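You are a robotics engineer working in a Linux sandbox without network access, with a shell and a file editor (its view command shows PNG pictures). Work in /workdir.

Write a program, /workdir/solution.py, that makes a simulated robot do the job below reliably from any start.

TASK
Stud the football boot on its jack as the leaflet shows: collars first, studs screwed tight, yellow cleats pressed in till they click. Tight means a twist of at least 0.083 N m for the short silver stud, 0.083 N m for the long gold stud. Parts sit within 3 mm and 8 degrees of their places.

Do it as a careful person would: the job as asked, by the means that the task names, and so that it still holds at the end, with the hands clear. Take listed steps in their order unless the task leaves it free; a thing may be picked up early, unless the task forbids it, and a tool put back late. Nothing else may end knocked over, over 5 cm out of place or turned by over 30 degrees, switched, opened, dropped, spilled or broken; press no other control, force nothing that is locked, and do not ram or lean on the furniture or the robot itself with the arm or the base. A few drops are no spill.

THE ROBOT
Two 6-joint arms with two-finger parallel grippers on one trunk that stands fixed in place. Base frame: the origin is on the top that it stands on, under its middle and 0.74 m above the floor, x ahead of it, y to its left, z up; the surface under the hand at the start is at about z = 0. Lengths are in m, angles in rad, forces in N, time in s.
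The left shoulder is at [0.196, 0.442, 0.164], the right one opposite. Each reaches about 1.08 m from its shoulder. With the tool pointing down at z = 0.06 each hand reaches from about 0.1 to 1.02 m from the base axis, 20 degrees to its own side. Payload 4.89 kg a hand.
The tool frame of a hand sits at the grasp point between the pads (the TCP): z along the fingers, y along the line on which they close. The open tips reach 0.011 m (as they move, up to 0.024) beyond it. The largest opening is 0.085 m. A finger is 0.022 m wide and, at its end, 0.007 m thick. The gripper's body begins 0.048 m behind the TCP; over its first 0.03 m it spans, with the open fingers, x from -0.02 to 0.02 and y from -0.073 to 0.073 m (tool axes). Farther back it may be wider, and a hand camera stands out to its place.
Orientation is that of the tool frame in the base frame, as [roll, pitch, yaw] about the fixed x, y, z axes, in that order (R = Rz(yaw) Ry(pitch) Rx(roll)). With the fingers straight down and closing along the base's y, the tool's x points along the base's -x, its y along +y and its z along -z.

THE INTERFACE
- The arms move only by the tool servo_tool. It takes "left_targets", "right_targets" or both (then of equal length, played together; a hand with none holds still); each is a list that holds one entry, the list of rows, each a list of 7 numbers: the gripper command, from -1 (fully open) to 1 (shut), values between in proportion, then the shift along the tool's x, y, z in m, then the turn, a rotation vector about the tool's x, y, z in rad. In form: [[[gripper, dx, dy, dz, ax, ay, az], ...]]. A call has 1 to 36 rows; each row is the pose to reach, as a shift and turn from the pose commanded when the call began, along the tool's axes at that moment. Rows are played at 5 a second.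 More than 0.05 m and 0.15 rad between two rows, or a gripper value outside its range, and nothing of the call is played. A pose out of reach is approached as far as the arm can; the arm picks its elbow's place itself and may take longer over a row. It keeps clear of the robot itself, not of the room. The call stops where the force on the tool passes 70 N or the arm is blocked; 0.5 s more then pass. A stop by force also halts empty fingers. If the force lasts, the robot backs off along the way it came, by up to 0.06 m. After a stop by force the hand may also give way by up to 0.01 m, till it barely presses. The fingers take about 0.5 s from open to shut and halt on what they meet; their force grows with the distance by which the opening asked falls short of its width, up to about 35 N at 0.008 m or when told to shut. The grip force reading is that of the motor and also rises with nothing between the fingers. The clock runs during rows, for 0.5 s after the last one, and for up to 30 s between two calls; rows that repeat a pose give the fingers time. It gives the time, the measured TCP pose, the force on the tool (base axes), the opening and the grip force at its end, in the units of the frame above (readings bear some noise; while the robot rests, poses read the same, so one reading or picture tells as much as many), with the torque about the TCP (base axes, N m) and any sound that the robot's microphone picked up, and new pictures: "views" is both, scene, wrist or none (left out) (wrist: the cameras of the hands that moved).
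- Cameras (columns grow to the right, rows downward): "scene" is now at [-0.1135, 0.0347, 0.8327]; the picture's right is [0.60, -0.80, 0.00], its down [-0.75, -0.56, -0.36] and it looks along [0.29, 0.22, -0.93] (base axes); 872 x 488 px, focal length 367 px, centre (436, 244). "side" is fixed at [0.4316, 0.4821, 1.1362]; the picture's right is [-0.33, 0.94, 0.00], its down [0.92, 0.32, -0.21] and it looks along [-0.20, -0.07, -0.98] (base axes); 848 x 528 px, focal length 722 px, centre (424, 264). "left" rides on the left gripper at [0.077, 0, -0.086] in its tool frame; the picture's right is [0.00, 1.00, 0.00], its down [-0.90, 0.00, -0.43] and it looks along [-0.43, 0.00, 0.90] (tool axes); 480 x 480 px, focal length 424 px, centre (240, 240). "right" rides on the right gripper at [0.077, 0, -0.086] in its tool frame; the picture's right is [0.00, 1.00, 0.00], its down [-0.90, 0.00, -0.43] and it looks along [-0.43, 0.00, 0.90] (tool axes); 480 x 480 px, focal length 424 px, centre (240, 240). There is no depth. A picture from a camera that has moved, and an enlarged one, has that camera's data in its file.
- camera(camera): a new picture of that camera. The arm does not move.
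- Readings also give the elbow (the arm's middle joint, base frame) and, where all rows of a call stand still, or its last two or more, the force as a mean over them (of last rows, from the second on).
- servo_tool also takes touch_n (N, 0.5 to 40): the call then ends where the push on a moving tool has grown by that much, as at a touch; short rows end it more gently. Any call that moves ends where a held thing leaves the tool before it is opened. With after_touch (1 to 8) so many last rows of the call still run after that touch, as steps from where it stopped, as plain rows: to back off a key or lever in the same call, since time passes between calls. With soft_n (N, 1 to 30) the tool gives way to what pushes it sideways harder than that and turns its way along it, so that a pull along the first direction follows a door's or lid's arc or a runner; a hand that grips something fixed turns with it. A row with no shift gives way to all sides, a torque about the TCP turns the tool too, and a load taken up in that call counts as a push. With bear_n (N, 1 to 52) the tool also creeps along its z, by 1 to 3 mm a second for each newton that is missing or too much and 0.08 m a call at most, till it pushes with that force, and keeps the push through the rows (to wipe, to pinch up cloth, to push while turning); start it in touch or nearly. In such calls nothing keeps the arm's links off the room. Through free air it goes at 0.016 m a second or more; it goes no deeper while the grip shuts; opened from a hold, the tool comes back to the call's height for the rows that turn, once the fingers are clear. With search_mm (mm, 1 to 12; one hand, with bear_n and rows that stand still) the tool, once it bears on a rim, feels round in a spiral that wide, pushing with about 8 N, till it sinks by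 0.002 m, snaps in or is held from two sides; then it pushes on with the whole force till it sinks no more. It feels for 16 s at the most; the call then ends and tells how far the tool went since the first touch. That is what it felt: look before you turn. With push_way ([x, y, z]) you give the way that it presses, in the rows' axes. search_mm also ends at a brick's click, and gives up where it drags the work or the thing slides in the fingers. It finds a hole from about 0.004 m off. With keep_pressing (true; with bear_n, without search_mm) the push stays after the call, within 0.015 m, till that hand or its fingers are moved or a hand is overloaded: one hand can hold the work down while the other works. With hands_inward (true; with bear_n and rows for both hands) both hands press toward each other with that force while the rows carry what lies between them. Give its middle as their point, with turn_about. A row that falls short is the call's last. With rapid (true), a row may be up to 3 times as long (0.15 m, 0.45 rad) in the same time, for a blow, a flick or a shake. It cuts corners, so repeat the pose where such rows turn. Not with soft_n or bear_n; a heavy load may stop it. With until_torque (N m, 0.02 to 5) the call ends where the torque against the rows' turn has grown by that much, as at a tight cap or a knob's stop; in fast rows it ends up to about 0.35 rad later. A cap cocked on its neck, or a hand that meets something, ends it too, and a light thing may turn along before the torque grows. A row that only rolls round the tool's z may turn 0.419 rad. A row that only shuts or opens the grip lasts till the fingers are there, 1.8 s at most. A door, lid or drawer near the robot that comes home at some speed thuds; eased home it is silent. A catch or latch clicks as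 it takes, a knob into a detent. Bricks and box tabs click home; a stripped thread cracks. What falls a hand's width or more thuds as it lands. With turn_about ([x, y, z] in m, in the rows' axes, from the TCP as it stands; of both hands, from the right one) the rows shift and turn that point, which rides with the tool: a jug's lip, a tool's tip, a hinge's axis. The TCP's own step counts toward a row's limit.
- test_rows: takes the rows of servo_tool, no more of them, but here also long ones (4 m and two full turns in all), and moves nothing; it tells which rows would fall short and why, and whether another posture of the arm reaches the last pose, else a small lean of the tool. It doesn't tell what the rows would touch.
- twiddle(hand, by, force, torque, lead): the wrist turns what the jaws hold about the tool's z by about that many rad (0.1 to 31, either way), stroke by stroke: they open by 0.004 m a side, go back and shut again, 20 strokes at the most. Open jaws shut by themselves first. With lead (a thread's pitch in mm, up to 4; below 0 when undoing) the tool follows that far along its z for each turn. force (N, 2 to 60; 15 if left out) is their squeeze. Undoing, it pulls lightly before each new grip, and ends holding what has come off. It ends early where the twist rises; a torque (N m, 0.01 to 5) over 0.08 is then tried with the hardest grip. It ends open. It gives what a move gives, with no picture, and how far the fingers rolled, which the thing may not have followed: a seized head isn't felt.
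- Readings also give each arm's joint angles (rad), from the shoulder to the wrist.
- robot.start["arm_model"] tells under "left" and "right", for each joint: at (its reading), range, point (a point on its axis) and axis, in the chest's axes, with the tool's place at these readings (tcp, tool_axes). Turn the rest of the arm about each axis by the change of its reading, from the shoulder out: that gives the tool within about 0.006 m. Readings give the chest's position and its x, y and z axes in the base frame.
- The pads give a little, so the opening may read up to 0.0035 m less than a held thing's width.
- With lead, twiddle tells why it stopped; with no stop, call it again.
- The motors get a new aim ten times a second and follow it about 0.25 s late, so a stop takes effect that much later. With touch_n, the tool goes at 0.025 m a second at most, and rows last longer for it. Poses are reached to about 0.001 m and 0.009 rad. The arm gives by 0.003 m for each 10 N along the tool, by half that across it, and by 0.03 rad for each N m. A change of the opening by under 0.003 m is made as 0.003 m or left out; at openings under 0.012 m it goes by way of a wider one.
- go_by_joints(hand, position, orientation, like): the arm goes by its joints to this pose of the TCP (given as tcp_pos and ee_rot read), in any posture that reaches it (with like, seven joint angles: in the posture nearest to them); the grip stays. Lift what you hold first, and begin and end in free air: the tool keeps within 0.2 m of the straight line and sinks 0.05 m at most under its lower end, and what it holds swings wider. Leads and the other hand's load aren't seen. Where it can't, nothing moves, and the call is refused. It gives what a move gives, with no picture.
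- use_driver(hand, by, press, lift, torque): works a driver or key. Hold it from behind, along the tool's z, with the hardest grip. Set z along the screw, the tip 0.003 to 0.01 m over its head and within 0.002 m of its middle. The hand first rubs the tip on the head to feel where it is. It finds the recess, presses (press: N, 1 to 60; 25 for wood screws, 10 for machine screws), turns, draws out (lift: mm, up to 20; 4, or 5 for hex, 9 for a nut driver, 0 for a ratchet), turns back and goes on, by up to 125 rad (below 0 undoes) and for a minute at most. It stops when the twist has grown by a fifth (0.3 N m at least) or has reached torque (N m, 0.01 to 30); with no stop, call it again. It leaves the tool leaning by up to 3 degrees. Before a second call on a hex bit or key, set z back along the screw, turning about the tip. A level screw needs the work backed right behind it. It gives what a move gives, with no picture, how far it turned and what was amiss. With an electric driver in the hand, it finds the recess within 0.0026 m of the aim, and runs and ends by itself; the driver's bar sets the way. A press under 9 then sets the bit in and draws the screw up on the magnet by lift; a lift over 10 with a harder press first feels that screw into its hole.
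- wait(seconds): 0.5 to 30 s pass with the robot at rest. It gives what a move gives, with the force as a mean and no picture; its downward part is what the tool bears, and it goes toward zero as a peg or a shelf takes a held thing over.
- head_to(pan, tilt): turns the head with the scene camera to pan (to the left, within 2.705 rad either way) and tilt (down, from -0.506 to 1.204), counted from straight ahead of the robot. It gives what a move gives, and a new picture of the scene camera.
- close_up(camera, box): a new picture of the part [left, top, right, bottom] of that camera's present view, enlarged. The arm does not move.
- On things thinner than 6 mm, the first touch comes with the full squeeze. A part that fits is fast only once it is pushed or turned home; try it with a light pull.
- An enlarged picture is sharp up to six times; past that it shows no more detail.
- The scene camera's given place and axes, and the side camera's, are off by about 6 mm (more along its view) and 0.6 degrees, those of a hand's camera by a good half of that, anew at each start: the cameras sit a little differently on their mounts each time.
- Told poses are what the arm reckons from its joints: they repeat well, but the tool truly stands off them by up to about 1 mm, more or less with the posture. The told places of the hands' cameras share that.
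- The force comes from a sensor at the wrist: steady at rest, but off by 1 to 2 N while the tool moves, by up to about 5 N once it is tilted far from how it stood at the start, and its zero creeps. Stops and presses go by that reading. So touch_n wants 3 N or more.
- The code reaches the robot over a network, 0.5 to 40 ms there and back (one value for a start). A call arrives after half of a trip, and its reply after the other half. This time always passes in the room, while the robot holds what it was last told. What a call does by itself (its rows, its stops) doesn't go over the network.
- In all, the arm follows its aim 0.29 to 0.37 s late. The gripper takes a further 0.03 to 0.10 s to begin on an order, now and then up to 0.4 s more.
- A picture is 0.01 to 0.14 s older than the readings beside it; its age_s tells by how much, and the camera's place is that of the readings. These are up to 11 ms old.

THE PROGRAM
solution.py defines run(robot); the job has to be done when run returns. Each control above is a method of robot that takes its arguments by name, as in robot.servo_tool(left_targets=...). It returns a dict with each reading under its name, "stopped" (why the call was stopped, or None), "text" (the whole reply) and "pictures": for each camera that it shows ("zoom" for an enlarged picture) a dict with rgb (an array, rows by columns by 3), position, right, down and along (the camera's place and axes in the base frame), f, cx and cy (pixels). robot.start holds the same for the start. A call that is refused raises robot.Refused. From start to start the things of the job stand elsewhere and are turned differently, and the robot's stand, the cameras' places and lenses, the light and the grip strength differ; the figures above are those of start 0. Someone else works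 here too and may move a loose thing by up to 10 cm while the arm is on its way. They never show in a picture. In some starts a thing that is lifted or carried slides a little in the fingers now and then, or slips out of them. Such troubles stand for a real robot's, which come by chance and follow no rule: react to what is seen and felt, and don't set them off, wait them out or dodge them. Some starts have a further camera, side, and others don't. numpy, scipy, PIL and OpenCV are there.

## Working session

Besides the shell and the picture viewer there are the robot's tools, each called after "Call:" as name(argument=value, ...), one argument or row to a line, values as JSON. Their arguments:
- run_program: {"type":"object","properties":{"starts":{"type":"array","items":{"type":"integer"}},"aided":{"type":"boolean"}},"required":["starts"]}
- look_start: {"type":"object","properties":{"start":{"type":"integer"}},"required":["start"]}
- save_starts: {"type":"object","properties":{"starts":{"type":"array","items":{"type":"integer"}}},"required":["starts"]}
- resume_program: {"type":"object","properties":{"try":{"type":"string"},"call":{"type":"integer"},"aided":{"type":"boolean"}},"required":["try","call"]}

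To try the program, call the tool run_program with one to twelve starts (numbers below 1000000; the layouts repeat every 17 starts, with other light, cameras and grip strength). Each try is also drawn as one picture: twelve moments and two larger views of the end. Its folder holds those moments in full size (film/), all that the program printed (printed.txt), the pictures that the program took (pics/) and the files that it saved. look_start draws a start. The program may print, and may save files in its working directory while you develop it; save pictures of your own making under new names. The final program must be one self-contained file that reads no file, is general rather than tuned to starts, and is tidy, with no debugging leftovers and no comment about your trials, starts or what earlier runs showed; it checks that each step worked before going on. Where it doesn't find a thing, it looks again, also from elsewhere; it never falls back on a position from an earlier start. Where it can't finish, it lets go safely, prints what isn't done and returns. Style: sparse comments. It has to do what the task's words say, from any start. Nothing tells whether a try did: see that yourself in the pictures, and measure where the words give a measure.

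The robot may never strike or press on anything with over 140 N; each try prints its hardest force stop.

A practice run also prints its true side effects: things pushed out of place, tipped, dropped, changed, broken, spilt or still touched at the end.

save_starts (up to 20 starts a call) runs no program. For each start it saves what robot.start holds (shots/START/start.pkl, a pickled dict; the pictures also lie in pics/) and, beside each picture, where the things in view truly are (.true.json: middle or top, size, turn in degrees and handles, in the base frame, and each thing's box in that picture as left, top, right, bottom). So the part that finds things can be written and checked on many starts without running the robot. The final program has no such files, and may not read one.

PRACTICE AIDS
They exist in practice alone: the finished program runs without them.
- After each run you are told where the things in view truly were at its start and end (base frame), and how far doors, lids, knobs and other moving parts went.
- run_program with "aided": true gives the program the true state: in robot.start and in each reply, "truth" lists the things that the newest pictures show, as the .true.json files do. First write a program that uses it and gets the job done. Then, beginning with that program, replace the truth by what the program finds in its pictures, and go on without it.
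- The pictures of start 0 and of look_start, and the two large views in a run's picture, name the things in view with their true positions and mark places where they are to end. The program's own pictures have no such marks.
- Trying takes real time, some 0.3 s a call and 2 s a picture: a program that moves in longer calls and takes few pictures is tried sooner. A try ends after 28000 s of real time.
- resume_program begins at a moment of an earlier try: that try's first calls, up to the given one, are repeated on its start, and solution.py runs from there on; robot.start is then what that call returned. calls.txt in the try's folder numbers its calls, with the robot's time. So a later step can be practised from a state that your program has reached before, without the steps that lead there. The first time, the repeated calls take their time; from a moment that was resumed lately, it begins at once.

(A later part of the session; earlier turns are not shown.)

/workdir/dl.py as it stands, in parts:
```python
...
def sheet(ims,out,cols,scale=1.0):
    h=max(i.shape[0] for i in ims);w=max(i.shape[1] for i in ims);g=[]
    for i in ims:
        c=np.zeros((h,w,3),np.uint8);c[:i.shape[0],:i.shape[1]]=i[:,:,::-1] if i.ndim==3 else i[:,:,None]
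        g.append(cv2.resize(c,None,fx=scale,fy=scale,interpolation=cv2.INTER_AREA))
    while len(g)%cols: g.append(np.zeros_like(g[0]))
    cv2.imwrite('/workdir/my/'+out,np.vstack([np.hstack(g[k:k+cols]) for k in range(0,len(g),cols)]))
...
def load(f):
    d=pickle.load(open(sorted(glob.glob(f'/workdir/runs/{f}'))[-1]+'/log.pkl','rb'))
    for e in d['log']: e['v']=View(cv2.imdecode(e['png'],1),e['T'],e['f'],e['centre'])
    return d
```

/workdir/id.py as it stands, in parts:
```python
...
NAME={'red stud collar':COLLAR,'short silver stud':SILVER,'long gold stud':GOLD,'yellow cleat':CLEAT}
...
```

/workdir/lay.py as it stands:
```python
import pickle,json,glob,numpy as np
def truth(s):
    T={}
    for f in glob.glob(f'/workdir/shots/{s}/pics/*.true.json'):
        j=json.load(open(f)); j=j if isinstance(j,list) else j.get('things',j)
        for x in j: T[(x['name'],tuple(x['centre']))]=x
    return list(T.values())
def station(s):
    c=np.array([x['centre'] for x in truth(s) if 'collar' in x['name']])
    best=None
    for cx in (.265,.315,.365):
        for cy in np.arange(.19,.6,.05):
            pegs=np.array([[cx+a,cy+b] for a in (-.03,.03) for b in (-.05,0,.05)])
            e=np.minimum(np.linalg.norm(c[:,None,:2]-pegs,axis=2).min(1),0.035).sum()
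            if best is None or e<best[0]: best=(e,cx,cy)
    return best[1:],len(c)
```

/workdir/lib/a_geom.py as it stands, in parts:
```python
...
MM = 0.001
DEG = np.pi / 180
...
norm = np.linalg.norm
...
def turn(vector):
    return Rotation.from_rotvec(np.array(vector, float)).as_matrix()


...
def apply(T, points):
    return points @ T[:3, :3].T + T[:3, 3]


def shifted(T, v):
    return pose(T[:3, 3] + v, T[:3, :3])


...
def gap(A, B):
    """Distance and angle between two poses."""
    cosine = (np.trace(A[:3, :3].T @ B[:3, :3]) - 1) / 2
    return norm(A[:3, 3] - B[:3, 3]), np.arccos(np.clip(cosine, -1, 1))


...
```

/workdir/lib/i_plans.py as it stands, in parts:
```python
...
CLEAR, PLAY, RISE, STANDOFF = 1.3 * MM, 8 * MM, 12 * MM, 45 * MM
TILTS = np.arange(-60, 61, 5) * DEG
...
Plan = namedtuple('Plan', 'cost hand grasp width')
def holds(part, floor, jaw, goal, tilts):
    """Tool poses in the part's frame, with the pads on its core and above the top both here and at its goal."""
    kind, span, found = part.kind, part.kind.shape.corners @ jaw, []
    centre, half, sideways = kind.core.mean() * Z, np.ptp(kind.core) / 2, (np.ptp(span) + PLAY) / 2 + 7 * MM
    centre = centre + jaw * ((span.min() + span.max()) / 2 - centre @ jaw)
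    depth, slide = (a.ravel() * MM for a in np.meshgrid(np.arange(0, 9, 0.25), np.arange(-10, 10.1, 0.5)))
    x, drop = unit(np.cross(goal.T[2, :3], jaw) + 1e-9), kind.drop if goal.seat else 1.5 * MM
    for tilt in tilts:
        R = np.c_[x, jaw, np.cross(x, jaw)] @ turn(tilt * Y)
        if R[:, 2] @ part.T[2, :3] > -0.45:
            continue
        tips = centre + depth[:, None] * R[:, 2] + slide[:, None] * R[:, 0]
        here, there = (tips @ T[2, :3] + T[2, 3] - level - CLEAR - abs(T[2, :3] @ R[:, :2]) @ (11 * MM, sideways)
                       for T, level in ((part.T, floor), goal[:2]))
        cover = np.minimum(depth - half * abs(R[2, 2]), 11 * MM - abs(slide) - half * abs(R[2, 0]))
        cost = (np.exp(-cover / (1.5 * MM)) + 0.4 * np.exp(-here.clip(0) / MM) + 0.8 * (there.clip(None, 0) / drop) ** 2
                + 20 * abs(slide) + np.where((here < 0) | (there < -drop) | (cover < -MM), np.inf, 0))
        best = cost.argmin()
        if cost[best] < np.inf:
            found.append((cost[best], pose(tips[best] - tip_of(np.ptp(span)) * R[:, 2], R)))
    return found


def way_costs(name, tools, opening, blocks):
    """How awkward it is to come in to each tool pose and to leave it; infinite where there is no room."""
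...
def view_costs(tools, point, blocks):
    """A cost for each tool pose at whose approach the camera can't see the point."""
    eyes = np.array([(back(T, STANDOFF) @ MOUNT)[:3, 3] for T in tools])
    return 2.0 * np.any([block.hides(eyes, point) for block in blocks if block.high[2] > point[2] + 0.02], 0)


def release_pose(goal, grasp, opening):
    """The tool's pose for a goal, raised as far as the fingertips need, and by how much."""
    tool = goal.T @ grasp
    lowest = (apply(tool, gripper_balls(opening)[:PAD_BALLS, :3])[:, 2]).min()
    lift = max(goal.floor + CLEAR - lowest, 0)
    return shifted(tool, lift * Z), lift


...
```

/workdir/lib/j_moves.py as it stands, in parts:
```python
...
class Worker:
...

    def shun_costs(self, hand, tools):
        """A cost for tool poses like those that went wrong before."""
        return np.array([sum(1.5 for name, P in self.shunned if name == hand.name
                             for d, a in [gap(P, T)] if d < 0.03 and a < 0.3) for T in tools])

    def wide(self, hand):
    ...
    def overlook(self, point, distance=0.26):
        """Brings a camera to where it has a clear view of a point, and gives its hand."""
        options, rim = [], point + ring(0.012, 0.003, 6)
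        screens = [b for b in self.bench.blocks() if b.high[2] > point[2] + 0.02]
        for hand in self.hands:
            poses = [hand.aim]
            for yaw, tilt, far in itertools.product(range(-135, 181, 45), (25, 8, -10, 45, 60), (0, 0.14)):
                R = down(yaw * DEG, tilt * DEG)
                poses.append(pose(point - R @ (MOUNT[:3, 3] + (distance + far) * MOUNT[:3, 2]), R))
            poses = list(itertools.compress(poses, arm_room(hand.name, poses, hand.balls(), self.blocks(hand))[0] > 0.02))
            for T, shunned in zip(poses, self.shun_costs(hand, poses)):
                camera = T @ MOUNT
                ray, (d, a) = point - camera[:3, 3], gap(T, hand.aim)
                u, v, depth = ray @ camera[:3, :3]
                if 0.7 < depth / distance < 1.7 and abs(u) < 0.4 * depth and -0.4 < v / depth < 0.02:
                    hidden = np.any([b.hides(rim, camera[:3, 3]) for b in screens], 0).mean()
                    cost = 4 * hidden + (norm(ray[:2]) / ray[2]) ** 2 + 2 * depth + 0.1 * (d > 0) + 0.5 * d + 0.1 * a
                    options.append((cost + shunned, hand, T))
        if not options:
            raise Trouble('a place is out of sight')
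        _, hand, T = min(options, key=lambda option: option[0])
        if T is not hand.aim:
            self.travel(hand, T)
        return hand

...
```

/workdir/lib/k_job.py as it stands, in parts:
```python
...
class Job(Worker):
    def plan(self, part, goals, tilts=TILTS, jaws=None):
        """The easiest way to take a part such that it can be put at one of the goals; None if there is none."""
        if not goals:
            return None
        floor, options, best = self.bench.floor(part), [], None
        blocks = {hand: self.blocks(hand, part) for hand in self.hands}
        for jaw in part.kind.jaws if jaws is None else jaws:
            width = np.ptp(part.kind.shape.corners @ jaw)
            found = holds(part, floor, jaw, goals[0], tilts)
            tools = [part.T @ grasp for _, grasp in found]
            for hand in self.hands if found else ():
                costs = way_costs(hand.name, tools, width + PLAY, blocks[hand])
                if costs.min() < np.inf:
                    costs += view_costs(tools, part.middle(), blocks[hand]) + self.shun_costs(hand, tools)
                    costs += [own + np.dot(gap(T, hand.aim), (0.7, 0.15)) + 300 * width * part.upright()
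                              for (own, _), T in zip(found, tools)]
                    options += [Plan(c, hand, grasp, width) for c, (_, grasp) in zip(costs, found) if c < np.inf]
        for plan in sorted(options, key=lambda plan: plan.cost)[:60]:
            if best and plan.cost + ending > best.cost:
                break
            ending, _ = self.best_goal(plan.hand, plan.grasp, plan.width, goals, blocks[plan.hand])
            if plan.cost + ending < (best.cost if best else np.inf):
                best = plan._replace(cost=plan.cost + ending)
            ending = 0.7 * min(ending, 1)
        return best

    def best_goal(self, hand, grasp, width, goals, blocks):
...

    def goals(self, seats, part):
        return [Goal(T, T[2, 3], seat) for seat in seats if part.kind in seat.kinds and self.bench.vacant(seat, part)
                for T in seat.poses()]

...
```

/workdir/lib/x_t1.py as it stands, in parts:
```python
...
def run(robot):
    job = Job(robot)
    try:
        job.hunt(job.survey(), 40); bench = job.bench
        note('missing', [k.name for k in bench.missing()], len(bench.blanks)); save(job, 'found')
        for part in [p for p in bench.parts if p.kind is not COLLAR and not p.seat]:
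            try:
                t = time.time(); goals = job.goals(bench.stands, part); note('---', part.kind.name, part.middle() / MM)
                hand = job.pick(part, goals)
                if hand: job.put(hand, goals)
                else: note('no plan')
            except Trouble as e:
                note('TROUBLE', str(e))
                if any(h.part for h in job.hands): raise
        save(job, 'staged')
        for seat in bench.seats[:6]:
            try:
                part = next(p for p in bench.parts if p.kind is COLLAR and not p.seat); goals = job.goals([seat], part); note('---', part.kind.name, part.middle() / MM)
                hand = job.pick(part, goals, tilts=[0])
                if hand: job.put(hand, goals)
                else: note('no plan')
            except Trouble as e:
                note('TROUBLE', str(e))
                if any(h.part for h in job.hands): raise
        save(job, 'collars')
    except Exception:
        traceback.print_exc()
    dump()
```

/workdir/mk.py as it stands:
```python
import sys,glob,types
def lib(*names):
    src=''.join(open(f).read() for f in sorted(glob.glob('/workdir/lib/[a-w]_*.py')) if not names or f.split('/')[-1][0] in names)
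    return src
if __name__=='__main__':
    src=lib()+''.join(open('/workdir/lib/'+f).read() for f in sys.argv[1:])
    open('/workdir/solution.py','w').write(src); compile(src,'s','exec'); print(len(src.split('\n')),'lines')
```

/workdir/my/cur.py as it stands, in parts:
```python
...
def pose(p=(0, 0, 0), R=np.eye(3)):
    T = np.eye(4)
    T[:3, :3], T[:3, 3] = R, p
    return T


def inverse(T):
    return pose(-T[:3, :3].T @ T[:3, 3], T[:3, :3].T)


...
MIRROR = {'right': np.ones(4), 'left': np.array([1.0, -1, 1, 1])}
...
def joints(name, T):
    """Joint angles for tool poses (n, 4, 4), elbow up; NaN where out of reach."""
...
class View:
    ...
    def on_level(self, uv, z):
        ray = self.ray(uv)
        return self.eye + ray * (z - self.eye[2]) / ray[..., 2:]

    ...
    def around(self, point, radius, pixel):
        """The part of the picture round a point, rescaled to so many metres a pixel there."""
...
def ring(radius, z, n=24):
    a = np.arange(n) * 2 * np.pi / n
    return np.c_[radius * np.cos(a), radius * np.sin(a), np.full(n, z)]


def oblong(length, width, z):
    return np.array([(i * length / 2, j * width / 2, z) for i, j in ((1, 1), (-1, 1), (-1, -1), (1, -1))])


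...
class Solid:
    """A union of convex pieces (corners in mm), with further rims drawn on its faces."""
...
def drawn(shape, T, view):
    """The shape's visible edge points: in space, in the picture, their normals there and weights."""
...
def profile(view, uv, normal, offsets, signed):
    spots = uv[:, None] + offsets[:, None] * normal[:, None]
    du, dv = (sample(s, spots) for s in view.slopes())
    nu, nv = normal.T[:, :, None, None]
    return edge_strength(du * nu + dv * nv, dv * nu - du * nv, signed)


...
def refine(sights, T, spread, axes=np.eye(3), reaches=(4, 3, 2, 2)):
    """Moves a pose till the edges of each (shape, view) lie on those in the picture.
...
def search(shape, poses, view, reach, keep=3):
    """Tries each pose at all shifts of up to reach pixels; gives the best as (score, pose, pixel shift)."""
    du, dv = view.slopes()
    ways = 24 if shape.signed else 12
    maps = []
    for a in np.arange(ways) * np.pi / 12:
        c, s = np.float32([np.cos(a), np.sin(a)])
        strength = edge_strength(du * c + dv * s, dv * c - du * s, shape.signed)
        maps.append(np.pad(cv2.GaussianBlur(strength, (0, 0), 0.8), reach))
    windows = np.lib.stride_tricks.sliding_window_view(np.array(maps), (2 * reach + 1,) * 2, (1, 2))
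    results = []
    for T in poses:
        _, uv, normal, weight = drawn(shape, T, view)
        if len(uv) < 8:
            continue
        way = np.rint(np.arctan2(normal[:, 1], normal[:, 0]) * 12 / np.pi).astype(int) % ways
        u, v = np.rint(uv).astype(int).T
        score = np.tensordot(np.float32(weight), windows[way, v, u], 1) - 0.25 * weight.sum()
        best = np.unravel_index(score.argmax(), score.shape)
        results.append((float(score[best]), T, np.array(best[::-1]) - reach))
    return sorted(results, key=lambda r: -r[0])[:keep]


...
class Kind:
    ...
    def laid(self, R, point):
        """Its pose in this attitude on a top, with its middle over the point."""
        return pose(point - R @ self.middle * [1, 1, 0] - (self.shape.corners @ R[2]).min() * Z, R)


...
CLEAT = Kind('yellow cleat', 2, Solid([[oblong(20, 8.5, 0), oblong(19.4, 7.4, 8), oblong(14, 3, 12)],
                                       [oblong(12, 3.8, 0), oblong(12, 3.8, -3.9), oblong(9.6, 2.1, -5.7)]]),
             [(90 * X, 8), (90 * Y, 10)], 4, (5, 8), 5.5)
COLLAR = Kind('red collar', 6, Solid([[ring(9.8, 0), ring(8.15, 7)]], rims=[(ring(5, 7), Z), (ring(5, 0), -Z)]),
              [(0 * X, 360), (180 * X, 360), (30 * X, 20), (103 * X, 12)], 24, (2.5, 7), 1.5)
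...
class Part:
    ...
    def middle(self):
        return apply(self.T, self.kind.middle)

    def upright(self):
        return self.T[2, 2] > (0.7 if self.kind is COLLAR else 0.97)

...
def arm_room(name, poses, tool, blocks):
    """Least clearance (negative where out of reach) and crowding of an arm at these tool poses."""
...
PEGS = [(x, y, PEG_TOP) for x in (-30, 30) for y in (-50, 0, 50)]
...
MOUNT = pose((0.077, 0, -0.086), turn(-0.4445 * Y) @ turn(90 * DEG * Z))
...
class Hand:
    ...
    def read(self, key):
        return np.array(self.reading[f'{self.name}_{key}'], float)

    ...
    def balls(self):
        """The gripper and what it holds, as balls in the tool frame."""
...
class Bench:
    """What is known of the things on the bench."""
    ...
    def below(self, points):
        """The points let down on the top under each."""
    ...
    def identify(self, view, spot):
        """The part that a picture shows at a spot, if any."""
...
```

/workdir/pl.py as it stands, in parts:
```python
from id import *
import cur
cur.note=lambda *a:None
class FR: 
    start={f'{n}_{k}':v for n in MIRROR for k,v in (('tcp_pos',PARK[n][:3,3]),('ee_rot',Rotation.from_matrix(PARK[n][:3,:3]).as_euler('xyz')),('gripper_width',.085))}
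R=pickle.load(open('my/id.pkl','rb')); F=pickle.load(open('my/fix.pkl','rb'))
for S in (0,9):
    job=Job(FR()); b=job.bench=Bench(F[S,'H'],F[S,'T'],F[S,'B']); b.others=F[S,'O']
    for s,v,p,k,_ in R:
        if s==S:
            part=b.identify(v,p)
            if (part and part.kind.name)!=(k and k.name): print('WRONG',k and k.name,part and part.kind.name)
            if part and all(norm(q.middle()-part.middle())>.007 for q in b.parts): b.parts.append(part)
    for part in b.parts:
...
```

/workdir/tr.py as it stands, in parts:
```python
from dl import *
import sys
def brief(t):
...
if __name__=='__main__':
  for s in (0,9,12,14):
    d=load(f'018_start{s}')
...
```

```bash
cd /workdir && python3 - <<'EOF'
def sub(f,a,b):
    s=open(f).read(); assert a in s,(f,a); open(f,'w').write(s.replace(a,b))
s=open('lib/k_job.py').read()
a=s.index('    def plan('); b=s.index('    def goals(')
s=s[:a]+'''    def plan(self, part, goals, tilts=TILTS, jaws=None):
        """The easiest way to take a part such that it can be put at one of the goals; None if there is none."""
        floor, options, plans = self.bench.floor(part), [], []
        blocks = {hand: self.blocks(hand, part) for hand in self.hands}
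        for jaw in (part.kind.jaws if jaws is None else jaws) if goals else ():
            width, found = np.ptp(part.kind.shape.corners @ jaw), holds(part, floor, jaw, goals[0], tilts)
            tools = np.array([part.T @ grasp for _, grasp in found])
            for hand in self.hands if found else ():
                costs = way_costs(hand.name, tools, width + PLAY, blocks[hand])
                if costs.min() < np.inf:
                    costs += view_costs(tools, part.middle(), blocks[hand]) + self.effort(hand, tools)
                    options += [Plan(cost + own, hand, grasp, width) for cost, (own, grasp) in zip(costs, found)]
        for plan in sorted(options, key=lambda plan: plan.cost)[:80]:
            if plan.cost == np.inf or plans and (len(plans) > 3 or plan.cost > plans[0].cost):
                break
            cost = plan.cost + self.best_goal(plan.hand, plan.grasp, plan.width, goals, blocks[plan.hand])[0]
            plans += [plan._replace(cost=cost)] * int(cost < np.inf)
        return min(plans, key=lambda plan: plan.cost, default=None)

    def best_goal(self, hand, grasp, width, goals, blocks):
        lift = release_pose(goals[0], grasp, width + PLAY)[1]
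        tools = np.array([shifted(goal.T @ grasp, lift * Z) for goal in goals])
        costs = way_costs(hand.name, tools, width + PLAY, blocks) + 0.5 * self.effort(hand, tools)
        return costs.min(), goals[costs.argmin()]

'''+s[b:]
open('lib/k_job.py','w').write(s)
sub('lib/j_moves.py','''    def shun_costs(self, hand, tools):
        """A cost for tool poses like those that went wrong before."""
        return np.array([sum(1.5 for name, P in self.shunned if name == hand.name
                             for d, a in [gap(P, T)] if d < 0.03 and a < 0.3) for T in tools])
''','''    def effort(self, hand, tools):
        """A cost for each tool pose, for the way to it and for being like one that went wrong before."""
        distance, angle = gap(hand.aim, np.array(tools))
        failures = [gap(T, np.array(tools)) for name, T in self.shunned if name == hand.name]
        return 0.6 * distance + 0.12 * angle + sum(2.0 * (d < 0.06) * (a < 0.3) for d, a in failures)
''')
sub('lib/j_moves.py','''            for T, shunned in zip(poses, self.shun_costs(hand, poses)):
                camera = T @ MOUNT
                ray, (d, a) = point - camera[:3, 3], gap(T, hand.aim)
''','''            for T in poses:
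                camera = T @ MOUNT
                ray = point - camera[:3, 3]
''')
sub('lib/j_moves.py','''                    cost = 4 * hidden + (norm(ray[:2]) / ray[2]) ** 2 + 2 * depth + 0.1 * (d > 0) + 0.5 * d + 0.1 * a
                    options.append((cost + shunned, hand, T))''','''                    cost = 4 * hidden + (norm(ray[:2]) / ray[2]) ** 2 + 2 * depth + 0.1 * (T is not hand.aim)
                    options.append((cost + self.effort(hand, [T])[0], hand, T))''')
sub('lib/j_moves.py','''            poses = list(itertools.compress(poses, arm_room(hand.name, poses, hand.balls(), self.blocks(hand))[0] > 0.02))
            for T in poses:''','''            for T in itertools.compress(poses, arm_room(hand.name, poses, hand.balls(), self.blocks(hand))[0] > 0.02):''')
sub('lib/a_geom.py','''    cosine = (np.trace(A[:3, :3].T @ B[:3, :3]) - 1) / 2
    return norm(A[:3, 3] - B[:3, 3]), np.arccos(np.clip(cosine, -1, 1))''','''    cosine = ((A * B)[..., :3, :3].sum((-2, -1)) - 1) / 2
    return norm((A - B)[..., :3, 3], axis=-1), np.arccos(np.clip(cosine, -1, 1))''')
sub('lib/i_plans.py','''                + 20 * abs(slide) + np.where''','''                + 30 * abs(slide) + 0.5 * tilt ** 2 * part.upright() + np.where''')
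EOF
cat > pl3.py <<'EOF'
exec(open('pl.py').read().split('for S in')[0])
import lay
def world(S):
    job=Job(FR()); b=job.bench=Bench(F[S,'H'],F[S,'T'],F[S,'B']); b.others=F[S,'O']
    d=load(f'01[56]_start{S}'); tr={tuple(x['centre']):x for x in d['truth']+lay.truth(S) if x['name'] in NAME}
    for c,x in tr.items():
        k=NAME[x['name']]; c=np.array(c)
        if any(norm(p.middle()-c)<.006 for p in b.parts): continue
        if k is COLLAR:
            pegs=apply(b.tray,np.array(PEGS)*MM); dv=c-pegs[norm(pegs-c,axis=1).argmin()]
            R=turn(np.arctan2(dv[1],dv[0])*Z)@turn(x['tilt']*DEG*Y); b.parts.append(Part(k,k.laid(R,b.below(c))))
        elif x['tilt']<10: seat=min(b.stands,key=lambda s:norm(s.T[:3,3]-c)); b.parts.append(Part(k,seat.T,seat))
        else: b.parts.append(Part(k,k.laid(turn((x['yaw']+90)*DEG*Z)@turn(90*DEG*X),b.below(c))))
    return job,b
if __name__=='__main__':
  for S in range(17):
    job,b=world(S); out=[]; t=time.time()
    for part in b.parts:
        if part.kind is COLLAR:
            goals=job.goals(b.seats[:1],part); p=job.plan(part,goals)
            out.append(p and '%.1f%s%d'%(p.cost,p.hand.name[0],round(np.arcsin((part.T@p.grasp)[2,0])/DEG)))
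    print(S,len(b.parts),b.tray[:2,3].round(2),out,'%.0fs'%(time.time()-t))
EOF
python3 pl3.py
```

```text
0 14 [0.31 0.44] ['3.8l50', '5.9l20', '4.0l20', '3.9l10', '4.6l0', '4.3l0'] 12s
1 14 [0.36 0.49] ['3.8l20', '5.2l20', '4.2l0', '3.9l5', '4.1l0', '4.5l10'] 12s
2 14 [0.31 0.49] ['3.9l20', '3.9l40', '4.9l45', '3.9l10', '4.6l0', '4.4l18'] 11s
3 14 [0.31 0.24] ['4.4l0', '4.7l0', '4.1l20', '5.1l40', '5.0l10', '4.1l12'] 12s
4 14 [0.36 0.29] ['4.4l0', '4.3l0', '3.7l1', '5.1l5', '4.2l0', '4.2l0'] 12s
5 14 [0.31 0.54] ['3.9l52', '5.1l45', '4.1l14', '3.9l20', '4.0l-5', '4.1l0'] 9s
6 14 [0.31 0.44] ['5.1l20', '5.2l20', '5.4l45', '4.5l0', '4.6l0', '4.5l0'] 13s
7 14 [0.31 0.24] ['4.3l0', '4.2l39', '4.8l40', '4.0l10', '4.3l0', '4.4l0'] 12s
8 14 [0.36 0.39] ['4.2l51', '4.2l20', '3.7l44', '4.3l0', '4.9l20', '4.2l0'] 10s
9 14 [0.37 0.44] ['5.0l40', '4.5l0', '5.2l-5', '4.3l0', '3.8l43', '4.4l0'] 11s
10 14 [0.36 0.54] ['3.8l15', '3.9l42', '4.9l-10', '3.7l43', '4.5l0', '4.2l14'] 8s
11 14 [0.36 0.54] ['4.0l38', '4.4l0', '4.2l0', '5.2l-20', '4.3l0', '5.5l10'] 9s
12 14 [0.26 0.39] ['4.2l35', '4.4l40', '4.1l35', '3.9l20', '4.6l20', '3.9l20'] 13s
13 14 [0.36 0.34] ['4.2l39', '4.6l0', '3.8l49', '4.9l10', '4.0l7', '4.3l0'] 9s
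14 14 [0.26 0.39] ['4.2l35', '6.4l25', '6.5l35', '4.0l20', '4.1l20', '4.0l20'] 14s
15 14 [0.36 0.34] ['4.8l-5', '4.4l0', '3.9l43', '4.3l0', '5.8l10', '4.2l0'] 11s
16 14 [0.36 0.49] ['3.9l10', '4.0l10', '5.6l-5', '3.8l10', '4.8l20', '4.2l0'] 12s
```

```bash
cd /workdir && sed -i 's/0.5 \* tilt \*\* 2 \* part.upright()/2 * tilt ** 2 * part.upright()/' lib/i_plans.py && sed -i 's/job.pick(part, goals, tilts=\[0\])/job.pick(part, goals)/' lib/x_t1.py && python3 mk.py x_dev.py x_t1.py
```

```text
1465 lines
```

Call:
run_program(
  starts=[0,4,14],
  aided=true,
)

```text
start 0: the program ran to its end; ended at 208 s after 125 calls; force stops 0; side effects: fb stud0 is still touched; picture: runs/019_start0/film.png
truly, at the start (base frame, m): red stud collar middle [0.286, 0.404, 0.016], turned -81.0 degrees; red stud collar middle [0.306, 0.453, 0.012], turned -93.0 degrees; red stud collar middle [0.285, 0.49, 0.02], turned -90.0 degrees; red stud collar middle [0.345, 0.39, 0.02], turned -90.0 degrees; red stud collar middle [0.345, 0.44, 0.02], turned -90.0 degrees; red stud collar middle [0.345, 0.49, 0.02], turned -90.0 degrees; short silver stud middle [0.235, 0.091, 0.006], turned 105.0 degrees; short silver stud middle [0.136, -0.002, 0.006], turned -148.0 degrees; short silver stud middle [0.468, -0.047, 0.006], turned 132.0 degrees; short silver stud middle [0.461, 0.07, 0.006], turned -128.0 degrees; long gold stud middle [0.184, -0.067, 0.006], turned 13.0 degrees; long gold stud middle [0.269, 0.183, 0.006], turned -58.0 degrees; yellow cleat middle [0.304, 0.138, 0.004], turned -119.0 degrees; yellow cleat middle [0.418, 0.098, 0.004], turned -178.0 degrees; leaflet middle [0.589, 0.199, 0.133], turned -90.0 degrees
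truly, at the end (base frame, m): red stud collar middle [0.286, 0.404, 0.016], turned -81.0 degrees; red stud collar middle [0.306, 0.453, 0.012], turned -93.0 degrees; red stud collar middle [0.285, 0.49, 0.02], turned -90.0 degrees; red stud collar middle [0.345, 0.39, 0.02], turned -90.0 degrees; red stud collar middle [0.345, 0.44, 0.02], turned -90.0 degrees; red stud collar middle [0.345, 0.49, 0.02], turned -90.0 degrees; short silver stud middle [0.285, -0.039, 0.035], turned 103.0 degrees; short silver stud middle [0.136, -0.002, 0.006], turned -148.0 degrees; short silver stud middle [0.468, -0.047, 0.006], turned 132.0 degrees; short silver stud middle [0.461, 0.07, 0.006], turned -128.0 degrees; long gold stud middle [0.184, -0.067, 0.006], turned 13.0 degrees; long gold stud middle [0.269, 0.183, 0.006], turned -58.0 degrees; yellow cleat middle [0.304, 0.138, 0.004], turned -119.0 degrees; yellow cleat middle [0.418, 0.098, 0.004], turned -178.0 degrees; small brush wheel middle [0.345, -0.255, 0.017], turned -90.0 degrees; steel flange middle [0.225, -0.28, 0.004], turned -90.0 degrees
Traceback (most recent call last):
  File "solution.py", line 1446, in run
    if hand: job.put(hand, goals)
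             ~~~~~~~^^^^^^^^^^^^^
  File "solution.py", line 1377, in put
    touched = hand.feel(shifted(tool, -(lift < 0.5 * MM) * 1.5 * MM * Z))
                                      ^^^^^^^^^^^^^^^^^^
TypeError: The numpy boolean negative, the `-` operator, is not supported, use the `~` operator or the logical_not function instead.

start 4: the program ran to its end; ended at 247 s after 149 calls; force stops 0; side effects: none; picture: runs/019_start4/film.png
truly, at the start (base frame, m): red stud collar middle [0.335, 0.24, 0.02], turned -90.0 degrees; red stud collar middle [0.336, 0.29, 0.02], turned -86.0 degrees; red stud collar middle [0.351, 0.34, 0.015], turned -85.0 degrees; red stud collar middle [0.372, 0.247, 0.012], turned -107.0 degrees; red stud collar middle [0.395, 0.29, 0.02], turned -90.0 degrees; red stud collar middle [0.395, 0.34, 0.02], turned -90.0 degrees; short silver stud middle [0.256, -0.21, 0.006], turned 65.0 degrees; short silver stud middle [0.243, 0.053, 0.006], turned -64.0 degrees; short silver stud middle [0.308, -0.042, 0.006], turned -49.0 degrees; short silver stud middle [0.551, -0.177, 0.006], turned -169.0 degrees; long gold stud middle [0.19, 0.082, 0.006], turned 112.0 degrees; long gold stud middle [0.53, -0.226, 0.006], turned -8.0 degrees; yellow cleat middle [0.584, -0.267, 0.004], turned -77.0 degrees; yellow cleat middle [0.471, -0.033, 0.004], turned 162.0 degrees; leaflet middle [0.619, 0.067, 0.133], turned -91.0 degrees; small brush wheel middle [0.395, -0.405, 0.017], turned -90.0 degrees
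truly, at the end (base frame, m): red stud collar middle [0.335, 0.24, 0.02], turned -90.0 degrees; red stud collar middle [0.336, 0.29, 0.02], turned -86.0 degrees; red stud collar middle [0.351, 0.34, 0.015], turned -85.0 degrees; red stud collar middle [0.372, 0.247, 0.012], turned -107.0 degrees; red stud collar middle [0.46, 0.278, 0.009], turned 172.0 degrees; red stud collar middle [0.386, -0.026, 0.122], turned 152.0 degrees; short silver stud middle [0.256, -0.21, 0.006], turned 65.0 degrees; short silver stud middle [0.243, 0.053, 0.006], turned -64.0 degrees; short silver stud middle [0.312, -0.045, 0.006], turned -38.0 degrees; short silver stud middle [0.551, -0.177, 0.006], turned -169.0 degrees; long gold stud middle [0.19, 0.082, 0.006], turned 112.0 degrees; long gold stud middle [0.53, -0.226, 0.006], turned -8.0 degrees; yellow cleat middle [0.584, -0.267, 0.004], turned -77.0 degrees; leaflet middle [0.619, 0.067, 0.133], turned -91.0 degrees
Traceback (most recent call last):
  File "solution.py", line 1456, in run
    if hand: job.put(hand, goals)
             ~~~~~~~^^^^^^^^^^^^^
  File "solution.py", line 1375, in put
    goal, tool, lift = self.aim(hand, goals)
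                       ~~~~~~~~^^^^^^^^^^^^^
  File "solution.py", line 1352, in aim
    views = self.approach(hand, back(shifted(tool, RISE * Z), STANDOFF), (seat or goal).T[:3, 3])
  File "solution.py", line 1246, in approach
    self.travel(hand, P)
    ~~~~~~~~~~~^^^^^^^^^
  File "solution.py", line 1146, in travel
    self.reach(hand, T, self.blocks(hand))
    ~~~~~~~~~~^^^^^^^^^^^^^^^^^^^^^^^^^^^^
  File "solution.py", line 1137, in reach
    hand.move([*legs[0], *legs[1], *legs[2]])
    ~~~~~~~~~^^^^^^^^^^^^^^^^^^^^^^^^^^^^^^^^
  File "solution.py", line 758, in move
    raise Trouble(stopped or 'the arm fell short')
<run_path>.Trouble: stopped in row 9 (left hand): the held thing left the tool; the commanded pose is now the measured one

start 14: the program ran to its end; ended at 0 s after 0 calls; force stops 0; side effects: none; picture: runs/019_start14/film.png
truly, at the start (base frame, m): red stud collar middle [0.235, 0.34, 0.02], turned -90.0 degrees; red stud collar middle [0.249, 0.376, 0.012], turned -86.0 degrees; red stud collar middle [0.251, 0.42, 0.012], turned -89.0 degrees; red stud collar middle [0.295, 0.34, 0.02], turned -90.0 degrees; red stud collar middle [0.295, 0.39, 0.02], turned -90.0 degrees; red stud collar middle [0.295, 0.44, 0.02], turned -90.0 degrees; short silver stud middle [0.246, 0.04, 0.006], turned -75.0 degrees; short silver stud middle [0.086, -0.193, 0.006], turned -148.0 degrees; short silver stud middle [0.568, -0.108, 0.006], turned 180.0 degrees; short silver stud middle [0.142, 0.034, 0.006], turned -162.0 degrees; long gold stud middle [0.203, 0.169, 0.006], turned -93.0 degrees; long gold stud middle [0.351, 0.042, 0.006], turned 159.0 degrees; yellow cleat middle [0.371, 0.14, 0.004], turned -165.0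 degrees; yellow cleat middle [0.407, 0.013, 0.004], turned -179.0 degrees; leaflet middle [0.543, 0.151, 0.133], turned -89.0 degrees
truly, at the end (base frame, m): red stud collar middle [0.235, 0.34, 0.02], turned -90.0 degrees; red stud collar middle [0.249, 0.376, 0.012], turned -86.0 degrees; red stud collar middle [0.251, 0.42, 0.012], turned -89.0 degrees; red stud collar middle [0.295, 0.34, 0.02], turned -90.0 degrees; red stud collar middle [0.295, 0.39, 0.02], turned -90.0 degrees; red stud collar middle [0.295, 0.44, 0.02], turned -90.0 degrees; short silver stud middle [0.246, 0.04, 0.006], turned -75.0 degrees; short silver stud middle [0.086, -0.193, 0.006], turned -148.0 degrees; short silver stud middle [0.568, -0.108, 0.006], turned 180.0 degrees; short silver stud middle [0.142, 0.034, 0.006], turned -162.0 degrees; long gold stud middle [0.203, 0.169, 0.006], turned -93.0 degrees; long gold stud middle [0.351, 0.042, 0.006], turned 159.0 degrees; yellow cleat middle [0.371, 0.14, 0.004], turned -165.0 degrees; yellow cleat middle [0.407, 0.013, 0.004], turned -179.0 degrees; leaflet middle [0.543, 0.151, 0.133], turned -89.0 degrees
Traceback (most recent call last):
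  File "solution.py", line 1440, in run
    job.hunt(job.survey(), 40); bench = job.bench
             ~~~~~~~~~~^^
  File "solution.py", line 1163, in survey
    self.park(hand)
    ~~~~~~~~~^^^^^^
  File "solution.py", line 1142, in park
    self.reach(hand, PARK[hand.name], self.blocks(hand) + idle_blocks(other.name, other.aim))
    ~~~~~~~~~~^^^^^^^^^^^^^^^^^^^^^^^^^^^^^^^^^^^^^^^^^^^^^^^^^^^^^^^^^^^^^^^^^^^^^^^^^^^^^^^
  File "solution.py", line 1136, in reach
    raise Trouble('no free way')
<run_path>.Trouble: no free way
```

```bash
cd /workdir && cat runs/019_start0/notes.txt runs/019_start4/notes.txt | cut -c1-200; python3 - <<'EOF'
from dl import *
for s in range(17):
    st=pickle.load(open(f'shots/{s}/start.pkl','rb'))
    out=''
    for n in MIRROR:
        T=pose(st[n+'_tcp_pos'],Rotation.from_euler('xyz',st[n+'_ee_rot']).as_matrix()); out+=f' {n} {T[:3,3].round(2)} {joints(n,[T])[0].round(1)}'
    print(s,out)
EOF
```

```text
109 missing [] 7
109 STATE found t 180.80
109 --- long gold stud [267.7,182.7,6.4]
109 no plan
109 --- yellow cleat [303.,138.5,4.3]
109 no plan
109 --- yellow cleat [416.9,97.8,4.3]
109 no plan
109 --- short silver stud [460.,70.,6.5]
109 no plan
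109 --- short silver stud [233.6,91.4,6.5]
114 recheck short s 0.70 [0.7,-0.3,1.] 1.62
119 pick right cost 4.52 tilt 55.30 w 15.00 14.80 [-0.9,0.2,0.9]
124 hold 0.78 [-0.4,-0.,0.6] [-1.4,-0.,-8.] 14.80
124 seat 0.93 [0.5,0.6,-0.1]
104 missing [] 7
104 STATE found t 158.50
104 --- yellow cleat [470.5,-33.2,4.3]
104 no plan
104 --- short silver stud [308.8,-42.3,6.5]
109 recheck short s 0.66 [-0.8,0.5,-0.1] 1.59
114 pick right cost 5.04 tilt -30.47 w 15.00 8.50 [0.9,1.2,8.]
116 TROUBLE the fingers shut on nothing
116 --- short silver stud [243.3,53.3,6.5]
116 no plan
116 --- long gold stud [190.1,81.7,6.5]
116 no plan
116 --- short silver stud [255.5,-210.9,6.5]
116 no plan
116 --- yellow cleat [584.1,-267.,4.2]
116 no plan
116 --- long gold stud [530.4,-226.1,6.5]
116 no plan
116 --- short silver stud [551.8,-177.1,6.5]
116 no plan
116 STATE staged t 186.20
116 --- red collar [395.3,340.,19.5]
122 recheck red col 0.90 [-0.6,-0.2,1.6] 1.77
127 pick left cost 3.72 tilt -0.66 w 19.60 17.60 [-0.2,-0.1,0.3]
132 hold 0.88 [-1.2,0.,2.3] [-0.2,-0.1,0.] 17.60
132 seat 0.95 [0.3,-0.4,-0.8]
134 put lift 0.00 False [0.1,-0.5,0.3] [-0.6,0.8,3.2] tilt 0.09
137 recheck red col 0.92 [0.2,0.6,1.8] 1.37
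137 --- red collar [395.2,290.,19.5]
142 recheck red col 0.93 [0.,0.4,1.1] 1.76
147 pick left cost 3.97 tilt -0.75 w 19.60 17.30 [0.3,0.2,0.6]
149 TROUBLE stopped in row 9 (left hand): the held thing left the tool; the commanded pose is now the measured one
0  right [0.56 0.01 0.34] [0.5 0.4 1.2 1.5 1.6 0.5] left [0.14 0.78 0.35] [-1.7 -0.3  1.9  1.5  1.6 -1.7]
1  right [0.38 0.05 0.35] [0.7 0.2 1.4 1.5 1.6 0.7] left [0.17 0.81 0.38] [-1.6 -0.3  1.7  1.4  1.6 -1.6]
2  right [0.39 0.04 0.33] [0.7 0.1 1.5 1.6 1.6 0.7] left [0.21 0.92 0.4 ] [-1.5  0.   1.4  1.4  1.6 -1.5]
3  right [ 0.5  -0.25  0.4 ] [ 0.1 -0.1  1.5  1.4  1.6  0.1] left [0.54 0.25 0.37] [ 0.1 -0.   1.5  1.5  1.6  0.1]
4  right [ 0.52 -0.21  0.39] [ 0.2 -0.   1.5  1.5  1.6  0.2] left [0.51 0.23 0.38] [ 0.1 -0.   1.5  1.5  1.6  0.1]
5  right [0.39 0.04 0.4 ] [0.7 0.1 1.3 1.4 1.6 0.7] left [0.21 0.92 0.34] [-1.5  0.   1.6  1.6  1.6 -1.5]
6  right [0.39 0.04 0.37] [0.7 0.1 1.4 1.5 1.6 0.7] left [0.15 0.79 0.34] [-1.7 -0.3  1.8  1.5  1.6 -1.7]
7  right [ 0.45 -0.14  0.41] [ 0.3 -0.1  1.5  1.4  1.6  0.3] left [0.52 0.21 0.39] [ 0.2 -0.   1.5  1.5  1.6  0.2]
8  right [ 0.56 -0.01  0.32] [0.5 0.3 1.2 1.6 1.6 0.5] left [0.6  0.45 0.32] [-0.3  0.1  1.5  1.6  1.6 -0.3]
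9  right [0.39 0.04 0.34] [0.7 0.1 1.5 1.6 1.6 0.7] left [0.31 0.75 0.35] [-1.2 -0.2  1.8  1.5  1.6 -1.2]
10  right [0.39 0.03 0.38] [0.7 0.1 1.4 1.5 1.6 0.7] left [0.21 0.91 0.3 ] [-1.5  0.   1.7  1.7  1.6 -1.5]
11  right [0.56 0.01 0.34] [0.5 0.4 1.2 1.5 1.6 0.5] left [0.21 0.92 0.31] [-1.5  0.   1.6  1.7  1.6 -1.5]
12  right [ 0.56 -0.07  0.34] [0.4 0.2 1.3 1.6 1.6 0.4] left [0.2  0.78 0.33] [-1.5 -0.3  1.9  1.6  1.6 -1.5]
13  right [ 0.53 -0.18  0.31] [0.2 0.1 1.6 1.7 1.6 0.2] left [0.5  0.25 0.39] [ 0.1 -0.1  1.5  1.5  1.6  0.1]
14  right [0.47 0.09 0.37] [0.7 0.4 1.1 1.5 1.6 0.7] left [0.15 0.79 0.37] [-1.7 -0.3  1.8  1.5  1.6 -1.7]
15  right [ 0.55 -0.1   0.32] [0.4 0.2 1.4 1.6 1.6 0.4] left [0.47 0.31 0.4 ] [-0.1 -0.2  1.6  1.4  1.6 -0.1]
16  right [0.39 0.01 0.38] [0.7 0.1 1.4 1.5 1.6 0.7] left [0.34 0.51 0.35] [-0.8 -0.6  2.   1.4  1.6 -0.8]
```

```bash
cd /workdir && python3 - <<'EOF'
from tr import *
d=load('019_start4'); ims=[]
print([k for k in [t for t in d['trace'] if t['name']=='close_up'][-1]['reply']])
for e in d['log']:
    if e['call']>104:
        c=e['v'].on_level((240,240),0.01 if e['tool'][2,3]<.15 else .12); tr=[x for x in e['truth'] or [] if 'stud' in x['name'] and norm(np.array(x['centre'])-apply(e['tool'],.04*Z))<.09]
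        print(e['call'],e['tool'][:3,3]/MM,[(x['centre'],x['tilt'],(apply(inverse(e['tool']),np.array(x['centre']))/MM).round(1).tolist()) for x in tr][:2]); ims.append(e['v'].rgb)
for t in d['trace'][109:116]+d['trace'][123:134]:
    h=t.get('hand'); r=t['reply']
    if h: print(t['n'],t['poses'][-1][:3,3]/MM,np.array(r[h+'_tcp_pos'])/MM,r[h+'_ft_force'],r[h+'_gripper_width'],r[h+'_gripper_force'],brief(t))
sheet(ims,'a.png',5,.55)
EOF
```

```text
['stopped', 'text', '3.24 times; it has an f, cx and cy of its own']
107 [281.5 -15.  112. ] [([0.308, -0.042, 0.006], 90, [21.4, -1.4, 110.5])]
109 [281.6 -14.7  66.9] [([0.308, -0.042, 0.006], 90, [-1.6, -0.4, 71.8])]
120 [394.9 340.2 131.9] [([0.351, 0.34, 0.015], 26, [38.0, 22.2, 116.9]), ([0.395, 0.29, 0.02], 0, [25.3, -43.2, 112.0])]
122 [395.1 340.1  87.2] [([0.336, 0.29, 0.02], 0, [76.3, -13.3, 67.2]), ([0.351, 0.34, 0.015], 26, [38.1, 22.3, 72.2])]
130 [384.4 -25.9 246. ] [([0.384, -0.027, 0.222], 1, [-1.0, -0.6, 24.0])]
132 [384.6 -25.8 201.4] [([0.385, -0.027, 0.177], 1, [-1.2, 0.3, 24.4])]
137 [385.6 -24.8 189.4] [([0.386, -0.026, 0.122], 0, [-1.3, 0.3, 67.4])]
140 [395.5 289.8 131.5] [([0.395, 0.29, 0.02], 0, [1.0, -0.3, 111.5])]
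142 [394.7 290.2  87.2] [([0.335, 0.24, 0.02], 0, [-50.1, -59.4, 67.5]), ([0.336, 0.29, 0.02], 0, [-0.1, -58.6, 67.3])]
110 [281.8959 -14.9198  67.1705] [281.6 -14.7  67.1] [2.4, 0.4, 2.4] 0.0223 0.0 right joints allow a turn about the tool's z of: [1.047, -4.887]
111 [282.4604 -13.0103  66.7377] [281.9 -13.8  66. ] [2.4, 0.9, 2.0] 0.0229 0.0 right joints allow a turn about the tool's z of: [1.047, -4.887]
112 [290.2024 -21.7326  46.9139] [289.5 -21.7  46.8] [2.7, 0.6, 2.1] 0.0229 0.1 right joints allow a turn about the tool's z of: [1.047, -4.887]
113 [297.6079 -30.0757  27.9521] [297.1 -30.4  27.6] [2.4, 0.7, 2.5] 0.0223 0.0 right joints allow a turn about the tool's z of: [1.047, -4.887]
114 [297.6079 -30.0757  27.9521] [296.8 -29.5  30. ] [0.9, 1.2, 8.0] 0.0085 2.1 right joints allow a turn about the tool's z of: [1.047, -4.887]
115 [297.6079 -30.0757  27.9521] [296.8 -29.6  30. ] [2.5, 0.7, 1.8] 0.0229 0.0 right joints allow a turn about the tool's z of: [1.047, -4.887]
116 [282.4604 -13.0103  66.7377] [281.8 -13.1  67.1] [2.9, 0.5, 1.6] 0.0229 0.1 right joints allow a turn about the tool's z of: [1.047, -4.887]
124 [393.9044 339.4656  88.3662] [394.  338.8  88.1] [0.0, 0.1, 0.2] 0.0275 0.0 left joints allow a turn about the tool's z of: [3.316, -2.618]
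125 [394.1518 339.5681  65.3678] [394.1 339.   65.6] [0.1, 0.1, 0.4] 0.0275 0.1 left joints allow a turn about the tool's z of: [3.316, -2.618]
126 [394.3884 339.666   43.3693] [394.4 339.2  43.6] [0.0, -0.2, 0.2] 0.0275 0.1 left joints allow a turn about the tool's z of: [3.316, -2.618]
127 [394.3884 339.666   43.3693] [394.4 339.2  43.5] [-0.2, -0.1, 0.3] 0.0176 18.0 left joints allow a turn about the tool's z of: [3.316, -2.618]
128 [394.3884 339.666   55.3693] [394.3 338.9  55. ] [-0.1, -0.2, -0.4] 0.0176 17.4 left joints allow a turn about the tool's z of: [3.316, -2.618]
129 [385.1753 -25.5755 245.8634] [384.4 -25.9 246. ] [0.3, -0.3, -0.1] 0.0176 16.9 left joints allow a turn about the tool's z of: [2.094, -3.84]
131 [385.1753 -25.5755 200.8634] [384.6 -25.8 201.4] [0.0, -0.1, 0.1] 0.0176 17.9 left joints allow a turn about the tool's z of: [2.094, -3.84]
133 [385.6594 -24.791  157.3333] [385.4 -25.  157.3] [-0.3, 0.2, 0.6] 0.0176 17.4 left joints allow a turn about the tool's z of: [2.094, -3.84]
134 [385.6594 -24.791  143.8333] [385.8 -25.3 145.6] [-0.6, 0.8, 3.2] 0.0176 16.9 left joints allow a turn about the tool's z of: [2.094, -3.84]
```

View /workdir/my/a.png

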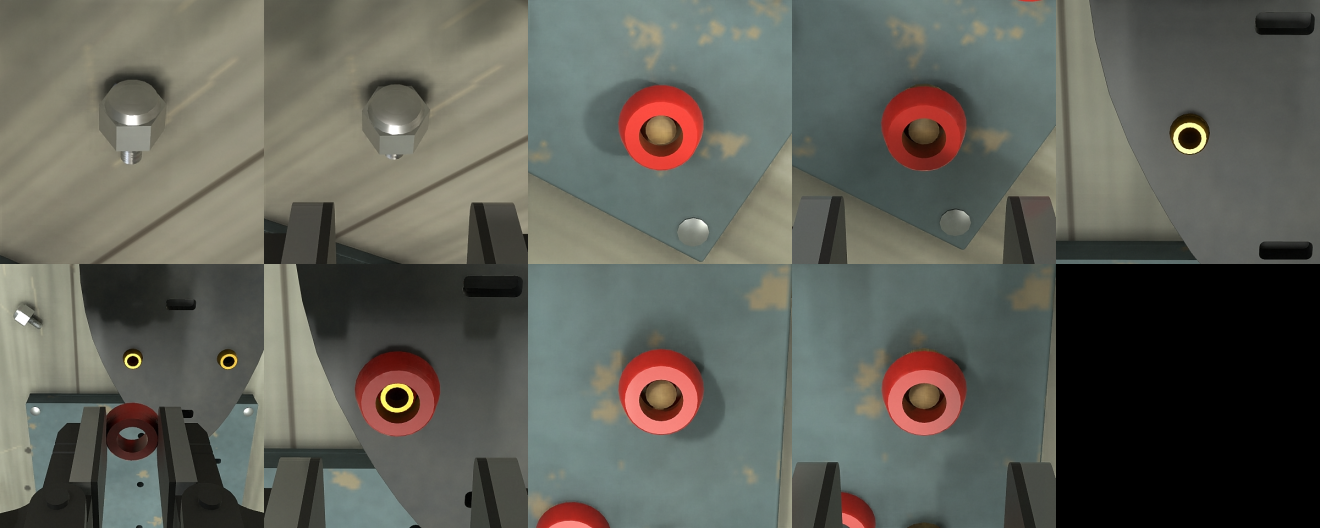

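```bash
cd /workdir && cat > dims2.py <<'EOF'
from id import *
R=pickle.load(open('my/id.pkl','rb')); F=pickle.load(open('my/fix.pkl','rb'))
def collar(p): return Solid([[ring(p['a'],0,48),ring(p['b'],p['h'],48)]],rims=[(ring(p['c'],p['h'],48),Z)],step=.5)
def cleat(p): return Solid([[oblong(p['a0'],p['w0'],0),oblong(p['a1'],p['w1'],p['h1']),oblong(p['a2'],p['w2'],p['h2'])],[oblong(p['ta'],p['tw'],0),oblong(p['ta'],p['tw'],-p['t1']),oblong(p['tb'],p['tv'],-p['t2'])]],step=.5)
def sharp(sh,T,v):
    _,uv,n,w=drawn(sh,T,v); s=profile(v,uv,n,np.array([0.]),False)[:,0]; return np.average(np.sqrt(s/(1-s)),weights=w)
for kind,mk_,p in ((COLLAR,collar,dict(a=9.8,b=8.15,c=5,h=7)),(CLEAT,cleat,dict(a0=20,w0=8.5,a1=19.4,w1=7.4,h1=8,a2=14,w2=3,h2=12,ta=12,tw=3.8,t1=3.9,tb=9.6,tv=2.1,t2=5.7))):
    D=[]
    for s,v,sp,k,_ in R:
        if k and k.name==kind.name:
            part=Bench(F[s,'H'],F[s,'T'],F[s,'B']).identify(v,sp)
            if kind is CLEAT or part.T[2,2]>.99: D.append([v.around(part.middle(),.018,.12*MM),part.T])
    D=D[::2] if kind is COLLAR else D
    for it in range(4):
        sh=mk_(p)
        for x in D: x[1]=refine([(sh,x[0])],x[1],[.002,.002,0,.02,.02,.1],reaches=(4,3,2))
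        for k in p:
            if k!='h': p=max((dict(p,**{k:round(p[k]+x,2)}) for x in ((0,-.3,-.1,.1,.3) if it<2 else (0,-.05,-.02,.02,.05))),key=lambda p:(lambda sh:np.mean([sharp(sh,T,v) for v,T in D]))(mk_(p)))
    print(len(D),p,[round(float(np.arcsin(T[2,2])/DEG),1) for v,T in D])
EOF
time python3 dims2.py
```

```text
11 {'a': 9.78, 'b': 8.15, 'c': 4.85, 'h': 7} [89.7, 89.7, 89.1, 89.8, 89.4, 89.7, 88.7, 88.6, 89.8, 89.1, 89.7]
8 {'a0': 20.16, 'w0': 9.2, 'a1': 19.44, 'w1': 7.45, 'h1': 8.02, 'a2': 14.06, 'w2': 2.98, 'h2': 12.02, 'ta': 12.23, 'tw': 3.7, 't1': 3.78, 'tb': 9.75, 'tv': 2.53, 't2': 5.7} [1.6, 1.4, 1.8, 2.6, -0.4, 1.8, 1.2, 1.5]
real	0m50.054s
user	1m20.410s
sys	0m0.810s
```

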